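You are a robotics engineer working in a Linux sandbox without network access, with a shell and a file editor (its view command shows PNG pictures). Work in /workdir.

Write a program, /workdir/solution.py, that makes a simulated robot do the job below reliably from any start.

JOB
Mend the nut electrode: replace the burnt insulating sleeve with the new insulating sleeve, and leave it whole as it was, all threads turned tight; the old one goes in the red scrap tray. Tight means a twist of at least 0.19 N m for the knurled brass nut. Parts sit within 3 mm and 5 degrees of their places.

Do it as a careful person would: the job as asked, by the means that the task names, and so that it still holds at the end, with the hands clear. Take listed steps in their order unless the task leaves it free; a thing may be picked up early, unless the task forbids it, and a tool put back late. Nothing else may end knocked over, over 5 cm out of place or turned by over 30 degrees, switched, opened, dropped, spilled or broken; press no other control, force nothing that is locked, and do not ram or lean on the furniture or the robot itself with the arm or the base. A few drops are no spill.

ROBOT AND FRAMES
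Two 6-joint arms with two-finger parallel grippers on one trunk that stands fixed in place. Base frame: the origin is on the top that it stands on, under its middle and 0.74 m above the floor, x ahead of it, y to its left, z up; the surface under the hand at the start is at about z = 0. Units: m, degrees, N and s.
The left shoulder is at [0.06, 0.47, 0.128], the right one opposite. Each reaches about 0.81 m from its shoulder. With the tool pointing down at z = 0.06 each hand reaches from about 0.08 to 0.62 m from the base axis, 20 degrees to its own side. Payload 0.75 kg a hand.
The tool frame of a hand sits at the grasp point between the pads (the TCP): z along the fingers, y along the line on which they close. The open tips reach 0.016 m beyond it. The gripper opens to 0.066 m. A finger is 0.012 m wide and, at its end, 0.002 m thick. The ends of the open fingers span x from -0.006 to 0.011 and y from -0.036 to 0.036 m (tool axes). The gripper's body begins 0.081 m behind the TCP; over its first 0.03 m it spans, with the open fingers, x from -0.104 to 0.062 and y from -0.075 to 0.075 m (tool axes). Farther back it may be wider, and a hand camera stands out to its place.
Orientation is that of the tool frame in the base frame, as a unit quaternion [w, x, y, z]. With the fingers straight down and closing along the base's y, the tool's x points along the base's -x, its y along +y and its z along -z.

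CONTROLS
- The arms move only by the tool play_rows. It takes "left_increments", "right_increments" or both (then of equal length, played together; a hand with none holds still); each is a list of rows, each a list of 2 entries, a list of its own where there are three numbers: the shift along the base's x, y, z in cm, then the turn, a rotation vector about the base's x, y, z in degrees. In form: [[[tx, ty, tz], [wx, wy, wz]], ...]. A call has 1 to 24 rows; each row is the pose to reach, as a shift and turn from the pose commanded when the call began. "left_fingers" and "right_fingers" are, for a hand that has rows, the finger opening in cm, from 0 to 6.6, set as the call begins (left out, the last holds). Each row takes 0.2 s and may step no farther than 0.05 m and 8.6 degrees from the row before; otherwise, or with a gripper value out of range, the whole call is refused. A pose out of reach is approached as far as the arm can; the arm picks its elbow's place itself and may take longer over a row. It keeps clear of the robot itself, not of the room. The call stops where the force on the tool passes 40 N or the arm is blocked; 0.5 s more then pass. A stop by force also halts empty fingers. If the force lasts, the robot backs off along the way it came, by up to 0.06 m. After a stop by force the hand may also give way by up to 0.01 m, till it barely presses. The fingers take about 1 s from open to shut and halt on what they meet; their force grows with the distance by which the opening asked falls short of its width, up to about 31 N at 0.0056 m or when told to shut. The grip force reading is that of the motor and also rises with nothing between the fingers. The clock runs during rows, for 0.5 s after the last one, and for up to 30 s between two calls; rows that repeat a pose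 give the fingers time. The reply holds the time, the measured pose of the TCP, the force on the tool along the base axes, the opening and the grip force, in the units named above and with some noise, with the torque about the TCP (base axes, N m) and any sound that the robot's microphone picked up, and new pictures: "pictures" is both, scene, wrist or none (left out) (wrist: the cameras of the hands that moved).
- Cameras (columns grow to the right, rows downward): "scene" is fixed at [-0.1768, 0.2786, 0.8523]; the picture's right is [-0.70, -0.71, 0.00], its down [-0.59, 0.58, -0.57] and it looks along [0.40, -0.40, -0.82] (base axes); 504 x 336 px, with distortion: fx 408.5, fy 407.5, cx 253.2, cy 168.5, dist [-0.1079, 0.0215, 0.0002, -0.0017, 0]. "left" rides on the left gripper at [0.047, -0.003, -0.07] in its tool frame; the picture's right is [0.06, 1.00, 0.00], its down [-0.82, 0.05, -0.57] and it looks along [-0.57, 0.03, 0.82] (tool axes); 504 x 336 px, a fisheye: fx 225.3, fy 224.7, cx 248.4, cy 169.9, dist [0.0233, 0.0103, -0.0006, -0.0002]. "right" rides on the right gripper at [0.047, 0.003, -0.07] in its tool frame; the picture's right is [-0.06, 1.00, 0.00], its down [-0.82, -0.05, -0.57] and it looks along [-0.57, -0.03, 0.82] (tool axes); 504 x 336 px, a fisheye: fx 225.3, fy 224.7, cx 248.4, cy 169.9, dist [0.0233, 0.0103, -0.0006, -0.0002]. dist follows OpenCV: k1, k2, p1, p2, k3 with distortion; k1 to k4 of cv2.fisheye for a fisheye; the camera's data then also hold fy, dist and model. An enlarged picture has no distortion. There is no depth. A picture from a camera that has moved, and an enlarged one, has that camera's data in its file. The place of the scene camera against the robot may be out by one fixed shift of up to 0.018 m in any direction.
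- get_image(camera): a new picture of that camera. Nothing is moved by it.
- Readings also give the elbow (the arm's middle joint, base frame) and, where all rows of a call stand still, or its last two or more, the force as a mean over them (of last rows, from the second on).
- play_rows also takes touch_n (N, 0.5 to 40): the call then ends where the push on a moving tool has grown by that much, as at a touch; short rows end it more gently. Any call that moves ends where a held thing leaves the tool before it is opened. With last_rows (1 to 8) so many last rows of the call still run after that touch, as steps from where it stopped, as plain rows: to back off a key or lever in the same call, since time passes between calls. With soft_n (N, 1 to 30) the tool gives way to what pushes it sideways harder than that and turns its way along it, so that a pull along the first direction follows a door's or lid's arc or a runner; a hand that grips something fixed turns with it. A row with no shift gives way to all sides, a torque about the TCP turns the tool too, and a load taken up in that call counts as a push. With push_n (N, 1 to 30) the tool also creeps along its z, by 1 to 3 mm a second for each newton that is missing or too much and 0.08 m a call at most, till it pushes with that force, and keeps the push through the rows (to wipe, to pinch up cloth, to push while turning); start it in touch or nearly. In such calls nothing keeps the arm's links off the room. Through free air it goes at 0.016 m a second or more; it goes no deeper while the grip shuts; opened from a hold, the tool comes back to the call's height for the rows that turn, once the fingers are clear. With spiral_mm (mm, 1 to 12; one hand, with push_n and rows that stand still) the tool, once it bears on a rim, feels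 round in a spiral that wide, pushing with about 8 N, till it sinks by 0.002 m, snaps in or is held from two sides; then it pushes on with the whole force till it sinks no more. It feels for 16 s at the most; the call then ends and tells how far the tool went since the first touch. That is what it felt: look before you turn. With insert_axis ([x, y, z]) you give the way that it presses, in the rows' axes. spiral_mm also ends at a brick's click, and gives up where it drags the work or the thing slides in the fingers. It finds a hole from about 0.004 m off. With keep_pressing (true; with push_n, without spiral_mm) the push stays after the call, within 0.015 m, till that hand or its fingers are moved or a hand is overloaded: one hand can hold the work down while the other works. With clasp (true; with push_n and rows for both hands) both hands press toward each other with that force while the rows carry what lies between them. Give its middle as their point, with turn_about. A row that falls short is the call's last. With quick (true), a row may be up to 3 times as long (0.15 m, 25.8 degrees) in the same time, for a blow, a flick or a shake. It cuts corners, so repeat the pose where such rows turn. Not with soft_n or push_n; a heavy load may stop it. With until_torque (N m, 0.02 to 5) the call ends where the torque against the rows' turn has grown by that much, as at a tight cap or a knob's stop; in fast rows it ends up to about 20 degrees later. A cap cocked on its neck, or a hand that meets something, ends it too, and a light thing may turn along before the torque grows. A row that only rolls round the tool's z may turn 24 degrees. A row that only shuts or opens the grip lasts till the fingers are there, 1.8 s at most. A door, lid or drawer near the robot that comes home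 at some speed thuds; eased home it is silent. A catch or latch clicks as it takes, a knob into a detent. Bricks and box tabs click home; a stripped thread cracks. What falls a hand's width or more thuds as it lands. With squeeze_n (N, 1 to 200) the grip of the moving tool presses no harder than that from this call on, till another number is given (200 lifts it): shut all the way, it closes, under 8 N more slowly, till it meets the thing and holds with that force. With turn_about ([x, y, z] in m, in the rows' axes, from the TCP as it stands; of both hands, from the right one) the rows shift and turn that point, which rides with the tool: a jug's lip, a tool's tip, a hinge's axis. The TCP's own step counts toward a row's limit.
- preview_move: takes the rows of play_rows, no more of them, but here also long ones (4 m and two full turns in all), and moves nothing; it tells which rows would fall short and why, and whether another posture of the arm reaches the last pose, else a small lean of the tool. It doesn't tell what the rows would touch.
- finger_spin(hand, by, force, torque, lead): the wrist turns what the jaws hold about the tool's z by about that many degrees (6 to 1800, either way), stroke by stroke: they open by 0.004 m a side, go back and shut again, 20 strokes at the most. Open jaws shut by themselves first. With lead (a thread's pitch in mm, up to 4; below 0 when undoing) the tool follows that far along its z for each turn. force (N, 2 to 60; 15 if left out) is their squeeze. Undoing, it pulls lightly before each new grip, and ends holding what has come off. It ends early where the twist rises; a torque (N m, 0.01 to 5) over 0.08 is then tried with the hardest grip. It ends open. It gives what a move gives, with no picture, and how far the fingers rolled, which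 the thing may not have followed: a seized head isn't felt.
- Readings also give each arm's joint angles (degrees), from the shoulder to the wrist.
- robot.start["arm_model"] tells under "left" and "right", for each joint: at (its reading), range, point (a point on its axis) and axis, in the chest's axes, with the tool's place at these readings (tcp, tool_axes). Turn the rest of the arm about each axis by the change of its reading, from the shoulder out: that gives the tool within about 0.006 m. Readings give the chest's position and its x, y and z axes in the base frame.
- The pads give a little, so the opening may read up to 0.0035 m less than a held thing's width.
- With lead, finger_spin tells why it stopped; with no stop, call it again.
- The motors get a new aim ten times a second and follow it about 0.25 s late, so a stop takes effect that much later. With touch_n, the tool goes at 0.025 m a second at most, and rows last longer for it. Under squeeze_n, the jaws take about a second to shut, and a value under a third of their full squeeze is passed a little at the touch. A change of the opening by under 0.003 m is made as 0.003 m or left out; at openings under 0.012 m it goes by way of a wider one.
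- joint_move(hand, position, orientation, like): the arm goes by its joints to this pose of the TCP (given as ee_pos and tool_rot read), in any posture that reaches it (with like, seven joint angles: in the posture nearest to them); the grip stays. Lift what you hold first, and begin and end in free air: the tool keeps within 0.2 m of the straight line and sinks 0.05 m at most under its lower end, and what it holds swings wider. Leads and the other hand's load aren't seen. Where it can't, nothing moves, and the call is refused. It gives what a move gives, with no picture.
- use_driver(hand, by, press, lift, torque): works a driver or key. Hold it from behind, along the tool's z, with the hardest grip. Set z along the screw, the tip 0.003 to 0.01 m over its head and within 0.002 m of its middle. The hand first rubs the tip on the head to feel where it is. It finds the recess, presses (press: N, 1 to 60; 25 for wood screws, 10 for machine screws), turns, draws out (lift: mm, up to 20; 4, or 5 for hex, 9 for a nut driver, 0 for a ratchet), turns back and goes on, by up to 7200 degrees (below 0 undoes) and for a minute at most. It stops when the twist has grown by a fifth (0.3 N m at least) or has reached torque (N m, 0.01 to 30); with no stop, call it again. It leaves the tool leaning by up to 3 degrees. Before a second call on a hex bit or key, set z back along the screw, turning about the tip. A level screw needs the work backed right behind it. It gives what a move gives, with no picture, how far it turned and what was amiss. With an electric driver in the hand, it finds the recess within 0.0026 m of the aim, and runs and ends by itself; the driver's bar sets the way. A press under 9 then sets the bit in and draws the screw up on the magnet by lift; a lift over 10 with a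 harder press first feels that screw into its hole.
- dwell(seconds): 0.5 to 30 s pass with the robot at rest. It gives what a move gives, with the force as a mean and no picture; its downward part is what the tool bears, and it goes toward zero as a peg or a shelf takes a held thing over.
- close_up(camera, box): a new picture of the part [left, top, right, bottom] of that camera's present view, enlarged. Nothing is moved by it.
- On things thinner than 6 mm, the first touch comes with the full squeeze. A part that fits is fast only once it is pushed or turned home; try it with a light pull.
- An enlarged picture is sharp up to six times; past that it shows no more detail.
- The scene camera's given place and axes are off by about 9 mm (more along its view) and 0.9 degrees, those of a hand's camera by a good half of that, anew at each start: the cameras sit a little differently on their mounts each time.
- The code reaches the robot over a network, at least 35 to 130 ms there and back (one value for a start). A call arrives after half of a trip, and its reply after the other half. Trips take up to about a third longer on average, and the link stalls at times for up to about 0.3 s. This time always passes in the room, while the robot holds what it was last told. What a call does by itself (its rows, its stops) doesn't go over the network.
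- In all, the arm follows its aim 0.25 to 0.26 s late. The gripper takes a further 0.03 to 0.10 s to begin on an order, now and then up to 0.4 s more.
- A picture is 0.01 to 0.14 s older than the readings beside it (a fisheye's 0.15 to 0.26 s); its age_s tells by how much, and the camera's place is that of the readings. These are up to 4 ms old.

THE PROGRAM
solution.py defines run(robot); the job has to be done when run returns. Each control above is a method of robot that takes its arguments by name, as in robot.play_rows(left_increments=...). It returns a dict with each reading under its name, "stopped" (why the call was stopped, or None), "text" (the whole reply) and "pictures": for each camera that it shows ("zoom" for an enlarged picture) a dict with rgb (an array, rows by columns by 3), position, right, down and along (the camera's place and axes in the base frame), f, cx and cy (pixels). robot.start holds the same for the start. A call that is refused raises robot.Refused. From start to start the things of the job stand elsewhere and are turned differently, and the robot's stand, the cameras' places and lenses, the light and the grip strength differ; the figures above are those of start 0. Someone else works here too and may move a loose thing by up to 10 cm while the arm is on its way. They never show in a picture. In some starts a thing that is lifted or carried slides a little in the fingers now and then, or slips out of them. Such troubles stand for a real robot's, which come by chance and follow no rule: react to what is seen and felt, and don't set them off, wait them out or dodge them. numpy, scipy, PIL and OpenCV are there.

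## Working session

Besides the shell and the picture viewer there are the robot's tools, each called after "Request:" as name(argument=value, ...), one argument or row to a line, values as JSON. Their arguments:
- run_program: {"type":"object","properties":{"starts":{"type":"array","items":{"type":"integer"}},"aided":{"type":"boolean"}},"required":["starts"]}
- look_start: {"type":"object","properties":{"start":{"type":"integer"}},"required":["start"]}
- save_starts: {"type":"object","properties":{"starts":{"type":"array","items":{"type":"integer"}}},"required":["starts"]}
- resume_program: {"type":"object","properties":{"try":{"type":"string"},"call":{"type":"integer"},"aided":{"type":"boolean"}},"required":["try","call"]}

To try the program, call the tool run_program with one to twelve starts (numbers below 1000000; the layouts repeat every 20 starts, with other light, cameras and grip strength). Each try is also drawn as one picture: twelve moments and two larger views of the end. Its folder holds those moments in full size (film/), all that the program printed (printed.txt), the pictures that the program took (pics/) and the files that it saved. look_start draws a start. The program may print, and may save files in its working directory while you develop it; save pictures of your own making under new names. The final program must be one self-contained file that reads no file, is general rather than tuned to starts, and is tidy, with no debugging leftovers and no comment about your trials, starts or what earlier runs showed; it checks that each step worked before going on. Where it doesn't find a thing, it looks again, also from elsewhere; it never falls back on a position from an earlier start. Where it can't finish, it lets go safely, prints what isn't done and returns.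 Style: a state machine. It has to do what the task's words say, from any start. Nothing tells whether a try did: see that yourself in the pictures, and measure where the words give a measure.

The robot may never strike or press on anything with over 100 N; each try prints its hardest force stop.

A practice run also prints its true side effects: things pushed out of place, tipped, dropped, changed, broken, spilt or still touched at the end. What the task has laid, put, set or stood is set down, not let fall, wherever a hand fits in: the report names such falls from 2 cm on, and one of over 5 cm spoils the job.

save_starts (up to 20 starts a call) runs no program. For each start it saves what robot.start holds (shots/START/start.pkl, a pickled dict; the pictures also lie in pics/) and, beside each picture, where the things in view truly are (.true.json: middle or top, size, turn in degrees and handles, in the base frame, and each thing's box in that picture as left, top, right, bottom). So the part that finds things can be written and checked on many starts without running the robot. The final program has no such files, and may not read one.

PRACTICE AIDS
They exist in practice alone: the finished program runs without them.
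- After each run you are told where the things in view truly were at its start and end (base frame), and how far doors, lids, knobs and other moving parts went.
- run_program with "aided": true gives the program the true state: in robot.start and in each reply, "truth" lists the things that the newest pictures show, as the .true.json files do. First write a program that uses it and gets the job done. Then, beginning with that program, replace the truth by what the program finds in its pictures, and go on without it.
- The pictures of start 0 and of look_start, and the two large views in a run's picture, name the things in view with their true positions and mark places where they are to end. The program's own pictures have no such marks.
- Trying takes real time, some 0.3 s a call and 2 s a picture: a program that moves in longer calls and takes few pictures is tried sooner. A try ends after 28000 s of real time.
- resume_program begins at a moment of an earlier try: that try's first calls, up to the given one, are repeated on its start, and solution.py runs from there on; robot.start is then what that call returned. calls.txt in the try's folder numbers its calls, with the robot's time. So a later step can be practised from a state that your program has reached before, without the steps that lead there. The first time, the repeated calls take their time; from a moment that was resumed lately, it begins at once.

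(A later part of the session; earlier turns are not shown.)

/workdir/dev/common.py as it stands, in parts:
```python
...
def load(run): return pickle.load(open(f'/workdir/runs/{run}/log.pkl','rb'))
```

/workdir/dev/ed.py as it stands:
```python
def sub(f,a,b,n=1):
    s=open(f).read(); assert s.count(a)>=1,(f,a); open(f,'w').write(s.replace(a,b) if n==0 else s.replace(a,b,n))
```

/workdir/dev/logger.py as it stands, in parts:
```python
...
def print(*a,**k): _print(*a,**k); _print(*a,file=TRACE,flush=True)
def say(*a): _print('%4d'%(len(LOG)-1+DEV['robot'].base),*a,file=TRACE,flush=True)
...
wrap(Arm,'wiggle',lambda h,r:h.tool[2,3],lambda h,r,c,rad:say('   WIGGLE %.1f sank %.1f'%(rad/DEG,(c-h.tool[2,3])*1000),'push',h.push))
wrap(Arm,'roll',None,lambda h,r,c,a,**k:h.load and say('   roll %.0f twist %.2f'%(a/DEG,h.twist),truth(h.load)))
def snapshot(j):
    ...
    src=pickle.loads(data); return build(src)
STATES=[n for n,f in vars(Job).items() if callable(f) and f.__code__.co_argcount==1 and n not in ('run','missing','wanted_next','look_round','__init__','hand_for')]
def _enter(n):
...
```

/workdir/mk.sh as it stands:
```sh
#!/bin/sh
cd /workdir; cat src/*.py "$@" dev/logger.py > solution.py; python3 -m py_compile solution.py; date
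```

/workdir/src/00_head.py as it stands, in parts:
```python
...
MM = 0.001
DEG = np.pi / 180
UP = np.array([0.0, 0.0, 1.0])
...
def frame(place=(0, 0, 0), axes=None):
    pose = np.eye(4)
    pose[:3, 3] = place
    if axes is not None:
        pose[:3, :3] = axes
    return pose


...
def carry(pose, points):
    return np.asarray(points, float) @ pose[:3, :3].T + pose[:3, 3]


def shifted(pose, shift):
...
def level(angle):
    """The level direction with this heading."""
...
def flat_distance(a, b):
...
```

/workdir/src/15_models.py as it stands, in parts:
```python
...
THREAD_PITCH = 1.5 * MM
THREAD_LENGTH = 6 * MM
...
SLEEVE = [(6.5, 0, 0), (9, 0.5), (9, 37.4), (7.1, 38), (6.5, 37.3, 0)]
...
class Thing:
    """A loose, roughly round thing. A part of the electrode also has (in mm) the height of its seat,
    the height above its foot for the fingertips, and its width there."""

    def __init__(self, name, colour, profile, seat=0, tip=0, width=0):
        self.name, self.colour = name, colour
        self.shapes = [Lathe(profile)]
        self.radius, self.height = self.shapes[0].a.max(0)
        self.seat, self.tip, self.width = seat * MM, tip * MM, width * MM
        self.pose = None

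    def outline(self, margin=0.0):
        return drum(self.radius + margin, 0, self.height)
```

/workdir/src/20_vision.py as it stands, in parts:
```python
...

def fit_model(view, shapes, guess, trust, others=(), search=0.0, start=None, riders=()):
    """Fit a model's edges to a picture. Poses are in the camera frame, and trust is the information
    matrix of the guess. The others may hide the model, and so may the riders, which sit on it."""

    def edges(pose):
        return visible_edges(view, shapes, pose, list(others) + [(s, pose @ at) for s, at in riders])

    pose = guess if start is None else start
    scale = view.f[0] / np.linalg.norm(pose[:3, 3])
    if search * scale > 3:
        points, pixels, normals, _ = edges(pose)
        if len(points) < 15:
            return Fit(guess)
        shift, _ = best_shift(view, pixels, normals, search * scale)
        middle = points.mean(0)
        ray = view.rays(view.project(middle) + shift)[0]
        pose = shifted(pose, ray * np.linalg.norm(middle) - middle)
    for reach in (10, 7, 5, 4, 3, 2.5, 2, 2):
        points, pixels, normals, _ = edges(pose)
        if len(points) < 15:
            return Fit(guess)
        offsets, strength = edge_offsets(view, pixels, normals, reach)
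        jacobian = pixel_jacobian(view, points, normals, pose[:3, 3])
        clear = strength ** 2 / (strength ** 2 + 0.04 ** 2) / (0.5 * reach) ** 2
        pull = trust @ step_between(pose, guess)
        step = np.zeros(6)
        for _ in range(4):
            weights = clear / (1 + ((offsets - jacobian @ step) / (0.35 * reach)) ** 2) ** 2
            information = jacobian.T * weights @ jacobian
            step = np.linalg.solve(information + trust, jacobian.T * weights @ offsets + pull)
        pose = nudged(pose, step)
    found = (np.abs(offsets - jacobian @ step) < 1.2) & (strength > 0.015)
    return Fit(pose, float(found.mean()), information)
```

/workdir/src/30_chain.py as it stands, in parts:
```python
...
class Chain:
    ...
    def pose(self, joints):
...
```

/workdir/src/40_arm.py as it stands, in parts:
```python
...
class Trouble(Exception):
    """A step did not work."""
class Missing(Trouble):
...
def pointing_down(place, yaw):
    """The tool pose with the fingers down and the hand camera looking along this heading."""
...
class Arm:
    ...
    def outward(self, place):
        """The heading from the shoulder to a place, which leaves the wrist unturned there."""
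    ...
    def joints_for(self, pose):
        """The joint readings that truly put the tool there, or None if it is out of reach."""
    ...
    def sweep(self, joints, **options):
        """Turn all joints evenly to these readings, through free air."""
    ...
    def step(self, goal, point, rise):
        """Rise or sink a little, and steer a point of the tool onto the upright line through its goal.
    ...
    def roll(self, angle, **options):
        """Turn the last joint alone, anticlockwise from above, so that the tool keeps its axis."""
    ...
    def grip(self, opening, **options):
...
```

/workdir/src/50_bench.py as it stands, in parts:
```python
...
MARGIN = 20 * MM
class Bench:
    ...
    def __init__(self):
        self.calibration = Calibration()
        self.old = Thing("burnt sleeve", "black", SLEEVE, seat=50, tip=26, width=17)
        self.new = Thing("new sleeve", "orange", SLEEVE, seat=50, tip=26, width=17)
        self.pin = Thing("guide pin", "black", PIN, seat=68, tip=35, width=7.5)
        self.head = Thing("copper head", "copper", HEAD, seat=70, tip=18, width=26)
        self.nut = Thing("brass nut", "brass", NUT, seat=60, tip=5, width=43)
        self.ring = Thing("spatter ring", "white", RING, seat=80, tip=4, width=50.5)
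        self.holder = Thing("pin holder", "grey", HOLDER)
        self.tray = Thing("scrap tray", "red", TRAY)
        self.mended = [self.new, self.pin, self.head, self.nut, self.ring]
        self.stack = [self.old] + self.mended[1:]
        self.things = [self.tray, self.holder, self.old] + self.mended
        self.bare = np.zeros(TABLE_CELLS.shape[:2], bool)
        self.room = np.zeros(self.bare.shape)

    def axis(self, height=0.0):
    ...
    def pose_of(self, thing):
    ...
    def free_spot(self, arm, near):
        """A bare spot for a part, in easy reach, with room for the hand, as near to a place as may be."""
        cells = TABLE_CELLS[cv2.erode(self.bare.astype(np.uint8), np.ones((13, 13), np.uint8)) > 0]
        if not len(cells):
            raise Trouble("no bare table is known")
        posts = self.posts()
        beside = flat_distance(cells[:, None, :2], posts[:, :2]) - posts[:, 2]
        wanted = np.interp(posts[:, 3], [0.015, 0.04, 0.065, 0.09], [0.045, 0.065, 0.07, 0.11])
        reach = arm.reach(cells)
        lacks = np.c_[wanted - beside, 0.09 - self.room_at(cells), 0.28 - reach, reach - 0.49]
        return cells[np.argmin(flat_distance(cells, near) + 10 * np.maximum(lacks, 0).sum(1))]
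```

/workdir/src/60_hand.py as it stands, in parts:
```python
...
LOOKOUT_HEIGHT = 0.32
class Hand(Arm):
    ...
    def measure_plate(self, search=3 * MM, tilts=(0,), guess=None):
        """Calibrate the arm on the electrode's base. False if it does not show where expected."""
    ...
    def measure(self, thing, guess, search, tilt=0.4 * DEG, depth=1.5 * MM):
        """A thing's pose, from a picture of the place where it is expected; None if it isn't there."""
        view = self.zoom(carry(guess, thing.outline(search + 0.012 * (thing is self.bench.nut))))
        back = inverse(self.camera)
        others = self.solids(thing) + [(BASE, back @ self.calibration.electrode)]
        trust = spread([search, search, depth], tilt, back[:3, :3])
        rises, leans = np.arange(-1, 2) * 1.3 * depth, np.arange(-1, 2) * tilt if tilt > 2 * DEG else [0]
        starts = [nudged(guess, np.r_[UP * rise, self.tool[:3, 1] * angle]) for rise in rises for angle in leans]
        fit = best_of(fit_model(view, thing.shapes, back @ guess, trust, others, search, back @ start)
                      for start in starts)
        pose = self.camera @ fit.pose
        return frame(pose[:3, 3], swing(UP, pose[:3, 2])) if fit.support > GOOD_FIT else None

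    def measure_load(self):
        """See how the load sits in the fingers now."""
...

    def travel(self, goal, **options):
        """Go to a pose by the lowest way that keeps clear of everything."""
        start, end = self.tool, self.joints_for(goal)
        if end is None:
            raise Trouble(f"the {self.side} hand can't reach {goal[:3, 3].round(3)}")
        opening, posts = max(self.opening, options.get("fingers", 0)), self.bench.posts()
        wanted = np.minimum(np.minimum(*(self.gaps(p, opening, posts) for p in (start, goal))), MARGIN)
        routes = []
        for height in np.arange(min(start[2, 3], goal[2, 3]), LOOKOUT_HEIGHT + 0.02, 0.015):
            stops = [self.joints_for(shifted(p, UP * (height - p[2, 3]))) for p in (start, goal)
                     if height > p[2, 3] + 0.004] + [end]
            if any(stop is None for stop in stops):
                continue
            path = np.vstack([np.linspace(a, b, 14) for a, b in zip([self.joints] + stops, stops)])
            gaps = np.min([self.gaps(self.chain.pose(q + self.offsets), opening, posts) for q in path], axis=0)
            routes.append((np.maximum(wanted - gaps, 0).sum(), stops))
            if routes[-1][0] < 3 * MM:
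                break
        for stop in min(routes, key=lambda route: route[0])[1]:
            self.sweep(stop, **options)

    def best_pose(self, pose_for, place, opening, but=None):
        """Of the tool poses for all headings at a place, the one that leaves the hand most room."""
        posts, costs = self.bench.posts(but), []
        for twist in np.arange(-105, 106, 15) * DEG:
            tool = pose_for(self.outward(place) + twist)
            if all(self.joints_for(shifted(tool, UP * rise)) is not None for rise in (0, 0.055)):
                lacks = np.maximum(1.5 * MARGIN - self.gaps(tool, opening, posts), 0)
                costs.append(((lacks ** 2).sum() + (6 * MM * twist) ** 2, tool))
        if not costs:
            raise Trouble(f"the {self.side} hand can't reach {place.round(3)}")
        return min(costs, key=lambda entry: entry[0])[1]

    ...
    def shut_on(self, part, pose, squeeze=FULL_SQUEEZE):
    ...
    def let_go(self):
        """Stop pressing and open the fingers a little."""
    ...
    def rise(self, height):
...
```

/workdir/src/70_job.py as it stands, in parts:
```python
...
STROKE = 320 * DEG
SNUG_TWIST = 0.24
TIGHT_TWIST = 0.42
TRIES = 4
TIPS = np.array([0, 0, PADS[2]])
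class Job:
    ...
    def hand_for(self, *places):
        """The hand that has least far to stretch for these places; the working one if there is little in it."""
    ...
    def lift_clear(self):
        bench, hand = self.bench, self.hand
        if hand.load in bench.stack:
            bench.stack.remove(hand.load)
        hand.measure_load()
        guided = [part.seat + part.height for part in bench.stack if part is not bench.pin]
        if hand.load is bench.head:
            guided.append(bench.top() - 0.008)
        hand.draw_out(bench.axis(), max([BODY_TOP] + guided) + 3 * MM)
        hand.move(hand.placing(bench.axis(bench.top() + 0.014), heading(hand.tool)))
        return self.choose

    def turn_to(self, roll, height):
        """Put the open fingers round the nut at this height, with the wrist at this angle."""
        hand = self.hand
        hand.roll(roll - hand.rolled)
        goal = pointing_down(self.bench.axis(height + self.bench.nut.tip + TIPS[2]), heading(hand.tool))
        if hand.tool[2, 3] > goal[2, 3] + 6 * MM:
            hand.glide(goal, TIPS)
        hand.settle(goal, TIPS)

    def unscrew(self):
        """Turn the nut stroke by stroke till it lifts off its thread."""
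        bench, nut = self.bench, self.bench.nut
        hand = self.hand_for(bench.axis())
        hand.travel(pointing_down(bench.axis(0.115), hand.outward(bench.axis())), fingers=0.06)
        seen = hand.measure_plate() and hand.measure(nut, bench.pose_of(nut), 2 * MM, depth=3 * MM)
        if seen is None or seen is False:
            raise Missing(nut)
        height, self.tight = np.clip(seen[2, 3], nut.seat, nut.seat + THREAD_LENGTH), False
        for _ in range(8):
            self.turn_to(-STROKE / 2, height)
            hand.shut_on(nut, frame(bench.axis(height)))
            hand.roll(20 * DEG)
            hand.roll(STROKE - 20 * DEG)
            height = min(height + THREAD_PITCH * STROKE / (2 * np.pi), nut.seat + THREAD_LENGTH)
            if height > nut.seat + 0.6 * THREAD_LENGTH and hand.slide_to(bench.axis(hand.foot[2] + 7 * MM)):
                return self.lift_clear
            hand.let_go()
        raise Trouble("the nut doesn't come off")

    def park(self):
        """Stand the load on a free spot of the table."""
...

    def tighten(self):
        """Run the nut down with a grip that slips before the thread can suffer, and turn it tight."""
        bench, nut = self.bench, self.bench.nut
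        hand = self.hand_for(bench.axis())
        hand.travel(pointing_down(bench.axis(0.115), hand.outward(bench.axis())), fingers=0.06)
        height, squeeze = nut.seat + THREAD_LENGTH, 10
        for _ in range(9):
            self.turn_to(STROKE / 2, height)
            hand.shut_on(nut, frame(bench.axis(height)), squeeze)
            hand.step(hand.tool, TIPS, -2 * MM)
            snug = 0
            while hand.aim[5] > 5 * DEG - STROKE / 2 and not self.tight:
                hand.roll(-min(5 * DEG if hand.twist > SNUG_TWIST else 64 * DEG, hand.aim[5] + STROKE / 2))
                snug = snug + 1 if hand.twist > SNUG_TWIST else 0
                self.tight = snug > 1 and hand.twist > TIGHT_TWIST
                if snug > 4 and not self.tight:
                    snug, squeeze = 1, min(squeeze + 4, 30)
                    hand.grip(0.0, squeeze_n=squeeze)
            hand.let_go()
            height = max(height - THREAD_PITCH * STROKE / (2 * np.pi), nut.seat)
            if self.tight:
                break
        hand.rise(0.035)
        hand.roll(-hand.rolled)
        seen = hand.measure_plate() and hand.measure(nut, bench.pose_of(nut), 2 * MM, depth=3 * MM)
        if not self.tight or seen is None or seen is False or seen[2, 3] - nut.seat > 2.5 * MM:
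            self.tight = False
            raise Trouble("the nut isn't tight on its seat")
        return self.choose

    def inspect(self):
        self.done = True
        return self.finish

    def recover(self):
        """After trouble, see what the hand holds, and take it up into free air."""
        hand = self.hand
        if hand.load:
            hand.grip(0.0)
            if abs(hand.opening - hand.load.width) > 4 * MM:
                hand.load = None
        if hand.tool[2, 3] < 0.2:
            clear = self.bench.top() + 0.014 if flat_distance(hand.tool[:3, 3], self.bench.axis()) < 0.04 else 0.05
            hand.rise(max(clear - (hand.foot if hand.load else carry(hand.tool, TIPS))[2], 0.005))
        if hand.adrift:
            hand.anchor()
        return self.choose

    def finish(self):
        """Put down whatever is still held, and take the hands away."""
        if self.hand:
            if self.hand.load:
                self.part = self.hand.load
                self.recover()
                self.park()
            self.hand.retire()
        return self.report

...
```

View /tmp/a.png

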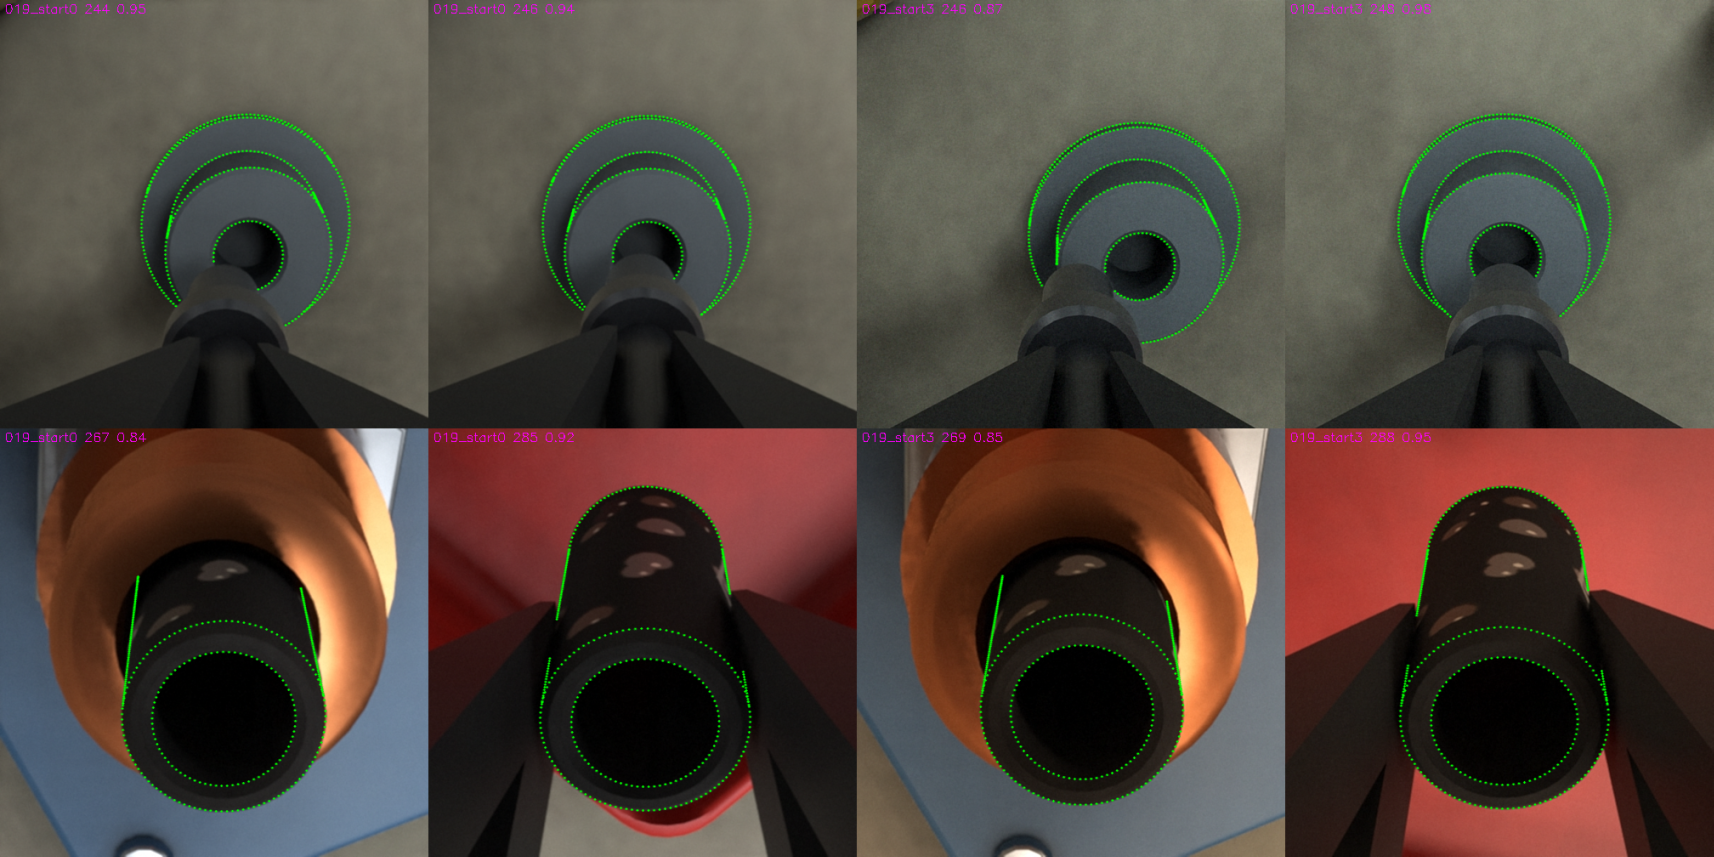

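```bash
cd /workdir && python3 - <<'E'
exec(open('dev/common.py').read())
L=load('019_start9')
T={}
for n,k,r,p in L:
    for t in r.get('truth',[]): T[t['name']]=t
for t in T.values(): print(t)
E
```

```text
{'name': 'new insulating sleeve', 'centre': [0.25, 0.02, 0.069], 'size': [0.018, 0.018, 0.038], 'yaw': 41.0, 'tilt': 0, 'foot_top_z': [0.05, 0.088]}
{'name': 'black guide pin', 'centre': [0.25, 0.02, 0.096], 'size': [0.018, 0.018, 0.056], 'yaw': -88.0, 'tilt': 0, 'foot_top_z': [0.068, 0.124]}
{'name': 'copper head', 'centre': [0.25, 0.02, 0.087], 'size': [0.033, 0.033, 0.034], 'yaw': -82.0, 'tilt': 0, 'foot_top_z': [0.07, 0.104]}
{'name': 'white spatter ring', 'centre': [0.25, 0.021, 0.087], 'size': [0.052, 0.052, 0.013], 'yaw': -90.0, 'tilt': 0, 'foot_top_z': [0.08, 0.093]}
{'name': 'knurled brass nut', 'centre': [0.25, 0.02, 0.07], 'size': [0.044, 0.044, 0.02], 'yaw': -105.0, 'tilt': 0, 'foot_top_z': [0.06, 0.08]}
{'name': 'scrap', 'top': [0.216, -0.296, 0.004], 'size': [0.124, 0.104], 'yaw': -78.0}
{'name': 'leaflet', 'centre': [0.469, -0.046, 0.133], 'size': [0.42, 0.193, 0.265], 'yaw': -85.0, 'tilt': 0, 'foot_top_z': [0.0, 0.265]}
{'name': 'pin holder', 'centre': [0.271, 0.159, 0.011], 'size': [0.044, 0.044, 0.021], 'yaw': -90.0, 'tilt': 0, 'foot_top_z': [0.0, 0.021]}
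{'name': 'red scrap tray', 'centre': [0.216, -0.296, 0.015], 'size': [0.13, 0.11, 0.03], 'yaw': -78.0, 'tilt': 0, 'foot_top_z': [0.0, 0.03]}
{'name': 'burnt insulating sleeve', 'centre': [0.236, -0.274, 0.023], 'size': [0.018, 0.018, 0.038], 'yaw': -113.0, 'tilt': 0, 'foot_top_z': [0.004, 0.042]}
```

```bash
cd /workdir && python3 - <<'E'
exec(open('dev/ed.py').read())
s=open('src/15_models.py').read()
a=s.index('RING = '); b=s.index('TRAY = ')
s=s[:a]+'''RING = [(14.1, 1.2, 0), (14.8, 0), (25.2, 0, 0), (26.15, 1), (26.15, 12.1), (25.2, 13.1, 0), (15.1, 13.1),
        (14.1, 12.1, 0)]
NUT = [(16.9, 1.6), (18.2, 0, 0), (21.2, 0, 0), (22.25, 1), (22.3, 18.6, 0), (21.55, 20), (14.95, 20.1),
       (14.2, 19.2, 0), (14.2, 13.5, 0), (16.9, 13.5, 0)]
HEAD = [(9.9, 0), (16.35, 1), (16.35, 3.25), (13.6, 3.25, 0), (13.6, 33.2), (12.75, 34.1), (5.8, 34.1),
        (5.5, 33.3, 0), (5.5, 25, 0), (9.9, 25, 0)]
PIN = [(0, 0), (5, 0, 0), (6.05, 1.1), (6.05, 19.8, 0), (9, 19.8), (9, 25.35), (4.5, 25.35, 0), (4.5, 49.7, 0),
       (2, 55.9), (0, 55.9)]
NEW_SLEEVE = [(6.4, 0, 0), (9.07, 0.5), (9.07, 37), (7.2, 37.8), (6.4, 37.3, 0)]
OLD_SLEEVE = [(6.4, 0, 0), (9, 0.5), (9, 37.2), (8.2, 38, 0), (7.1, 38, 0), (6.35, 37.3)]
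HOLDER = [(0, 0), (22, 0), (22, 4), (16, 4), (16, 20.6), (6.7, 20.6), (6.7, 4, 0), (0, 4)]
'''+s[b:]
s=s.replace('''    the height above its foot for the fingertips, and its width there."""

    def __init__(self, name, colour, profile, seat=0, tip=0, width=0):''','''    the height above its foot for the fingertips, its width there, and the depth of any knurl."""

    def __init__(self, name, colour, profile, seat=0, tip=0, width=0, knurl=0):''').replace('self.seat, self.tip, self.width = seat * MM, tip * MM, width * MM','self.seat, self.tip, self.width, self.knurl = seat * MM, tip * MM, width * MM, knurl * MM')
open('src/15_models.py','w').write(s)
sub('src/50_bench.py','"black", SLEEVE','"black", OLD_SLEEVE'); sub('src/50_bench.py','"orange", SLEEVE','"orange", NEW_SLEEVE')
sub('src/50_bench.py','tip=5, width=43)','tip=5, width=43, knurl=0.4)')
sub('src/50_bench.py','0.28 - reach, reach - 0.49]','0.25 - reach, reach - 0.49, 0.04 - cells[:, 0]]')
sub('src/20_vision.py','search=0.0, start=None, riders=()):','search=0.0, start=None, riders=(), knurl=0.0):')
sub('src/20_vision.py','''    for reach in (10, 7, 5, 4, 3, 2.5, 2, 2):
''','''    slack = max(1.2, knurl * scale)
    for reach in np.maximum([10, 7, 5, 4, 3, 2.5, 2, 2], 1.67 * slack):
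''')
sub('src/20_vision.py','step) < 1.2) &','step) < slack) &')
sub('src/60_hand.py','''search, back @ start)
''','''search, back @ start,
                                knurl=thing.knurl)
''')
# routes
s=open('src/60_hand.py').read()
a=s.index('    def travel('); b=s.index('    def best_pose(')
s=s[:a]+'''    def drawn_in(self, pose):
        """The pose, nearer to the shoulder."""
        place = pose[:3, 3]
        return shifted(pose, level(self.outward(place)) * min(0.3 - self.reach(place), 0))

    def routes(self, goal):
        """Ways to a pose as lists of poses: higher and higher, and then drawn in as well."""
        ends = self.tool, goal
        for detour in (False, True):
            for height in np.arange(min(pose[2, 3] for pose in ends), LOOKOUT_HEIGHT + 0.02, 0.015):
                up, over = (shifted(pose, UP * max(height - pose[2, 3], 0)) for pose in ends)
                yield [up] + [self.drawn_in(up), self.drawn_in(over)] * detour + [over, goal]

    def travel(self, goal, **options):
        """Go to a pose by the first way that keeps clear of everything, or else by the clearest."""
        opening, posts = max(self.opening, options.get("fingers", 0)), self.bench.posts()
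        wanted = np.minimum(np.minimum(*(self.gaps(p, opening, posts) for p in (self.tool, goal))), MARGIN)
        ways = []
        for route in self.routes(goal):
            stops = [self.joints_for(pose) for pose, last in zip(route, [self.tool] + route)
                     if np.abs(pose - last).max() > 4 * MM or pose is goal]
            if any(stop is None for stop in stops):
                continue
            path = np.vstack([np.linspace(a, b, 14) for a, b in zip([self.joints] + stops, stops)])
            gaps = np.min([self.gaps(self.chain.pose(q + self.offsets), opening, posts) for q in path], axis=0)
            ways.append((np.maximum(wanted - gaps, 0).sum(), stops))
            if ways[-1][0] < 3 * MM:
                break
        if not ways:
            raise Trouble(f"the {self.side} hand can't reach {goal[:3, 3].round(3)}")
        for stop in min(ways, key=lambda way: way[0] + MM * len(way[1]))[1]:
            self.sweep(stop, **options)

'''+s[b:]
s=s.replace('''            stops = [self.joints_for(pose) for pose, last in zip(route, [self.tool] + route)
                     if np.abs(pose - last).max() > 4 * MM or pose is goal]
''','''            stops = [self.joints_for(pose) for pose, last in zip(route, [self.tool] + route) if pose is goal
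                     or min(np.abs(pose - other).max() for other in (last, goal)) > 4 * MM]
''')
open('src/60_hand.py','w').write(s)

s=open('src/70_job.py').read()
a=s.index('    def tighten('); b=s.index('    def inspect(')
s=s[:a]+'''    def tighten(self):
        """Run the nut down in steps shorter than the rise of the twist at its seat, and turn it tight."""
        bench, nut = self.bench, self.bench.nut
        hand = self.hand_for(bench.axis())
        height, free, tight = self.nut_height(), [0.1] * 3, False
        for _ in range(8):
            self.turn_to(STROKE / 2, height)
            hand.shut_on(nut, frame(bench.axis(height)))
            hand.step(hand.tool, TIPS, -2 * MM)
            rises = [0.0]
            while hand.rolled > -STROKE / 2 and not tight and self.off_axis() < 5 * MM:
                running = len(rises) > 4 and rises[-1] < 0.09
                hand.roll(-(18 if running else 3) * DEG)
                rises.append(hand.twist - np.median(free))
                free += [hand.twist] * running
                tight = len(rises) > 2 and (np.mean(rises[-3:]) > TIGHT_TWIST or rises[-1] > 1.6 * TIGHT_TWIST)
            height = max(height - THREAD_PITCH * (STROKE / 2 - hand.rolled) / (2 * np.pi), nut.seat)
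            hand.let_go()
            if tight:
                break
        hand.rise(0.035)
        hand.roll(-hand.rolled)
        self.tight = tight and self.nut_height() < nut.seat + 2.5 * MM
        if not self.tight:
            raise Trouble("the nut isn't tight on its seat")
        return self.choose

'''+s[b:]
s=s.replace('''SNUG_TWIST = 0.24
TIGHT_TWIST = 0.42
''','''TIGHT_TWIST = 0.27
''')
s=s.replace('''    def turn_to(self, roll, height):''','''    def off_axis(self):
        return flat_distance(carry(self.hand.tool, TIPS), self.bench.axis())

    def nut_height(self):
        """Bring the open fingers over the nut, and see how high on its thread it stands."""
        bench, hand, nut = self.bench, self.hand, self.bench.nut
        hand.travel(pointing_down(bench.axis(0.115), hand.outward(bench.axis())), fingers=0.06)
        if not hand.measure_plate():
            raise Trouble("the electrode's base doesn't show")
        seen = hand.measure(nut, frame(bench.axis(nut.seat + THREAD_LENGTH / 2)), 2 * MM, depth=3 * MM)
        if seen is None:
            raise Missing(nut)
        return np.clip(seen[2, 3], nut.seat, nut.seat + THREAD_LENGTH)

    def turn_to(self, roll, height):''')
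s=s.replace('''        hand.travel(pointing_down(bench.axis(0.115), hand.outward(bench.axis())), fingers=0.06)
        seen = hand.measure_plate() and hand.measure(nut, bench.pose_of(nut), 2 * MM, depth=3 * MM)
        if seen is None or seen is False:
            raise Missing(nut)
        height, self.tight = np.clip(seen[2, 3], nut.seat, nut.seat + THREAD_LENGTH), False
''','''        height, self.tight = self.nut_height(), False
''')
s=s.replace('''        hand.measure_load()
        guided =''','''        if hand.load is not bench.old:
            hand.measure_load()
        guided =''')
s=s.replace('''        if hand.load:
            hand.grip(0.0)
''','''        if hand.load in self.bench.stack:
            hand.let_go()
        if hand.load:
            hand.grip(0.0)
''')
s=s.replace('''                self.recover()
                self.park()
''','''                self.recover()
            if self.hand.load:
                self.park()
''')
open('src/70_job.py','w').write(s)
sub('dev/logger.py',"'hand_for')]","'hand_for','off_axis','nut_height')]")
sub('dev/logger.py',"h.load and say('   roll","h.load and (abs(a)<10*DEG or abs(a)>19*DEG or h.twist>0.2) and say('   roll")
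E
./mk.sh
```

```text
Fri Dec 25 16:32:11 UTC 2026
```

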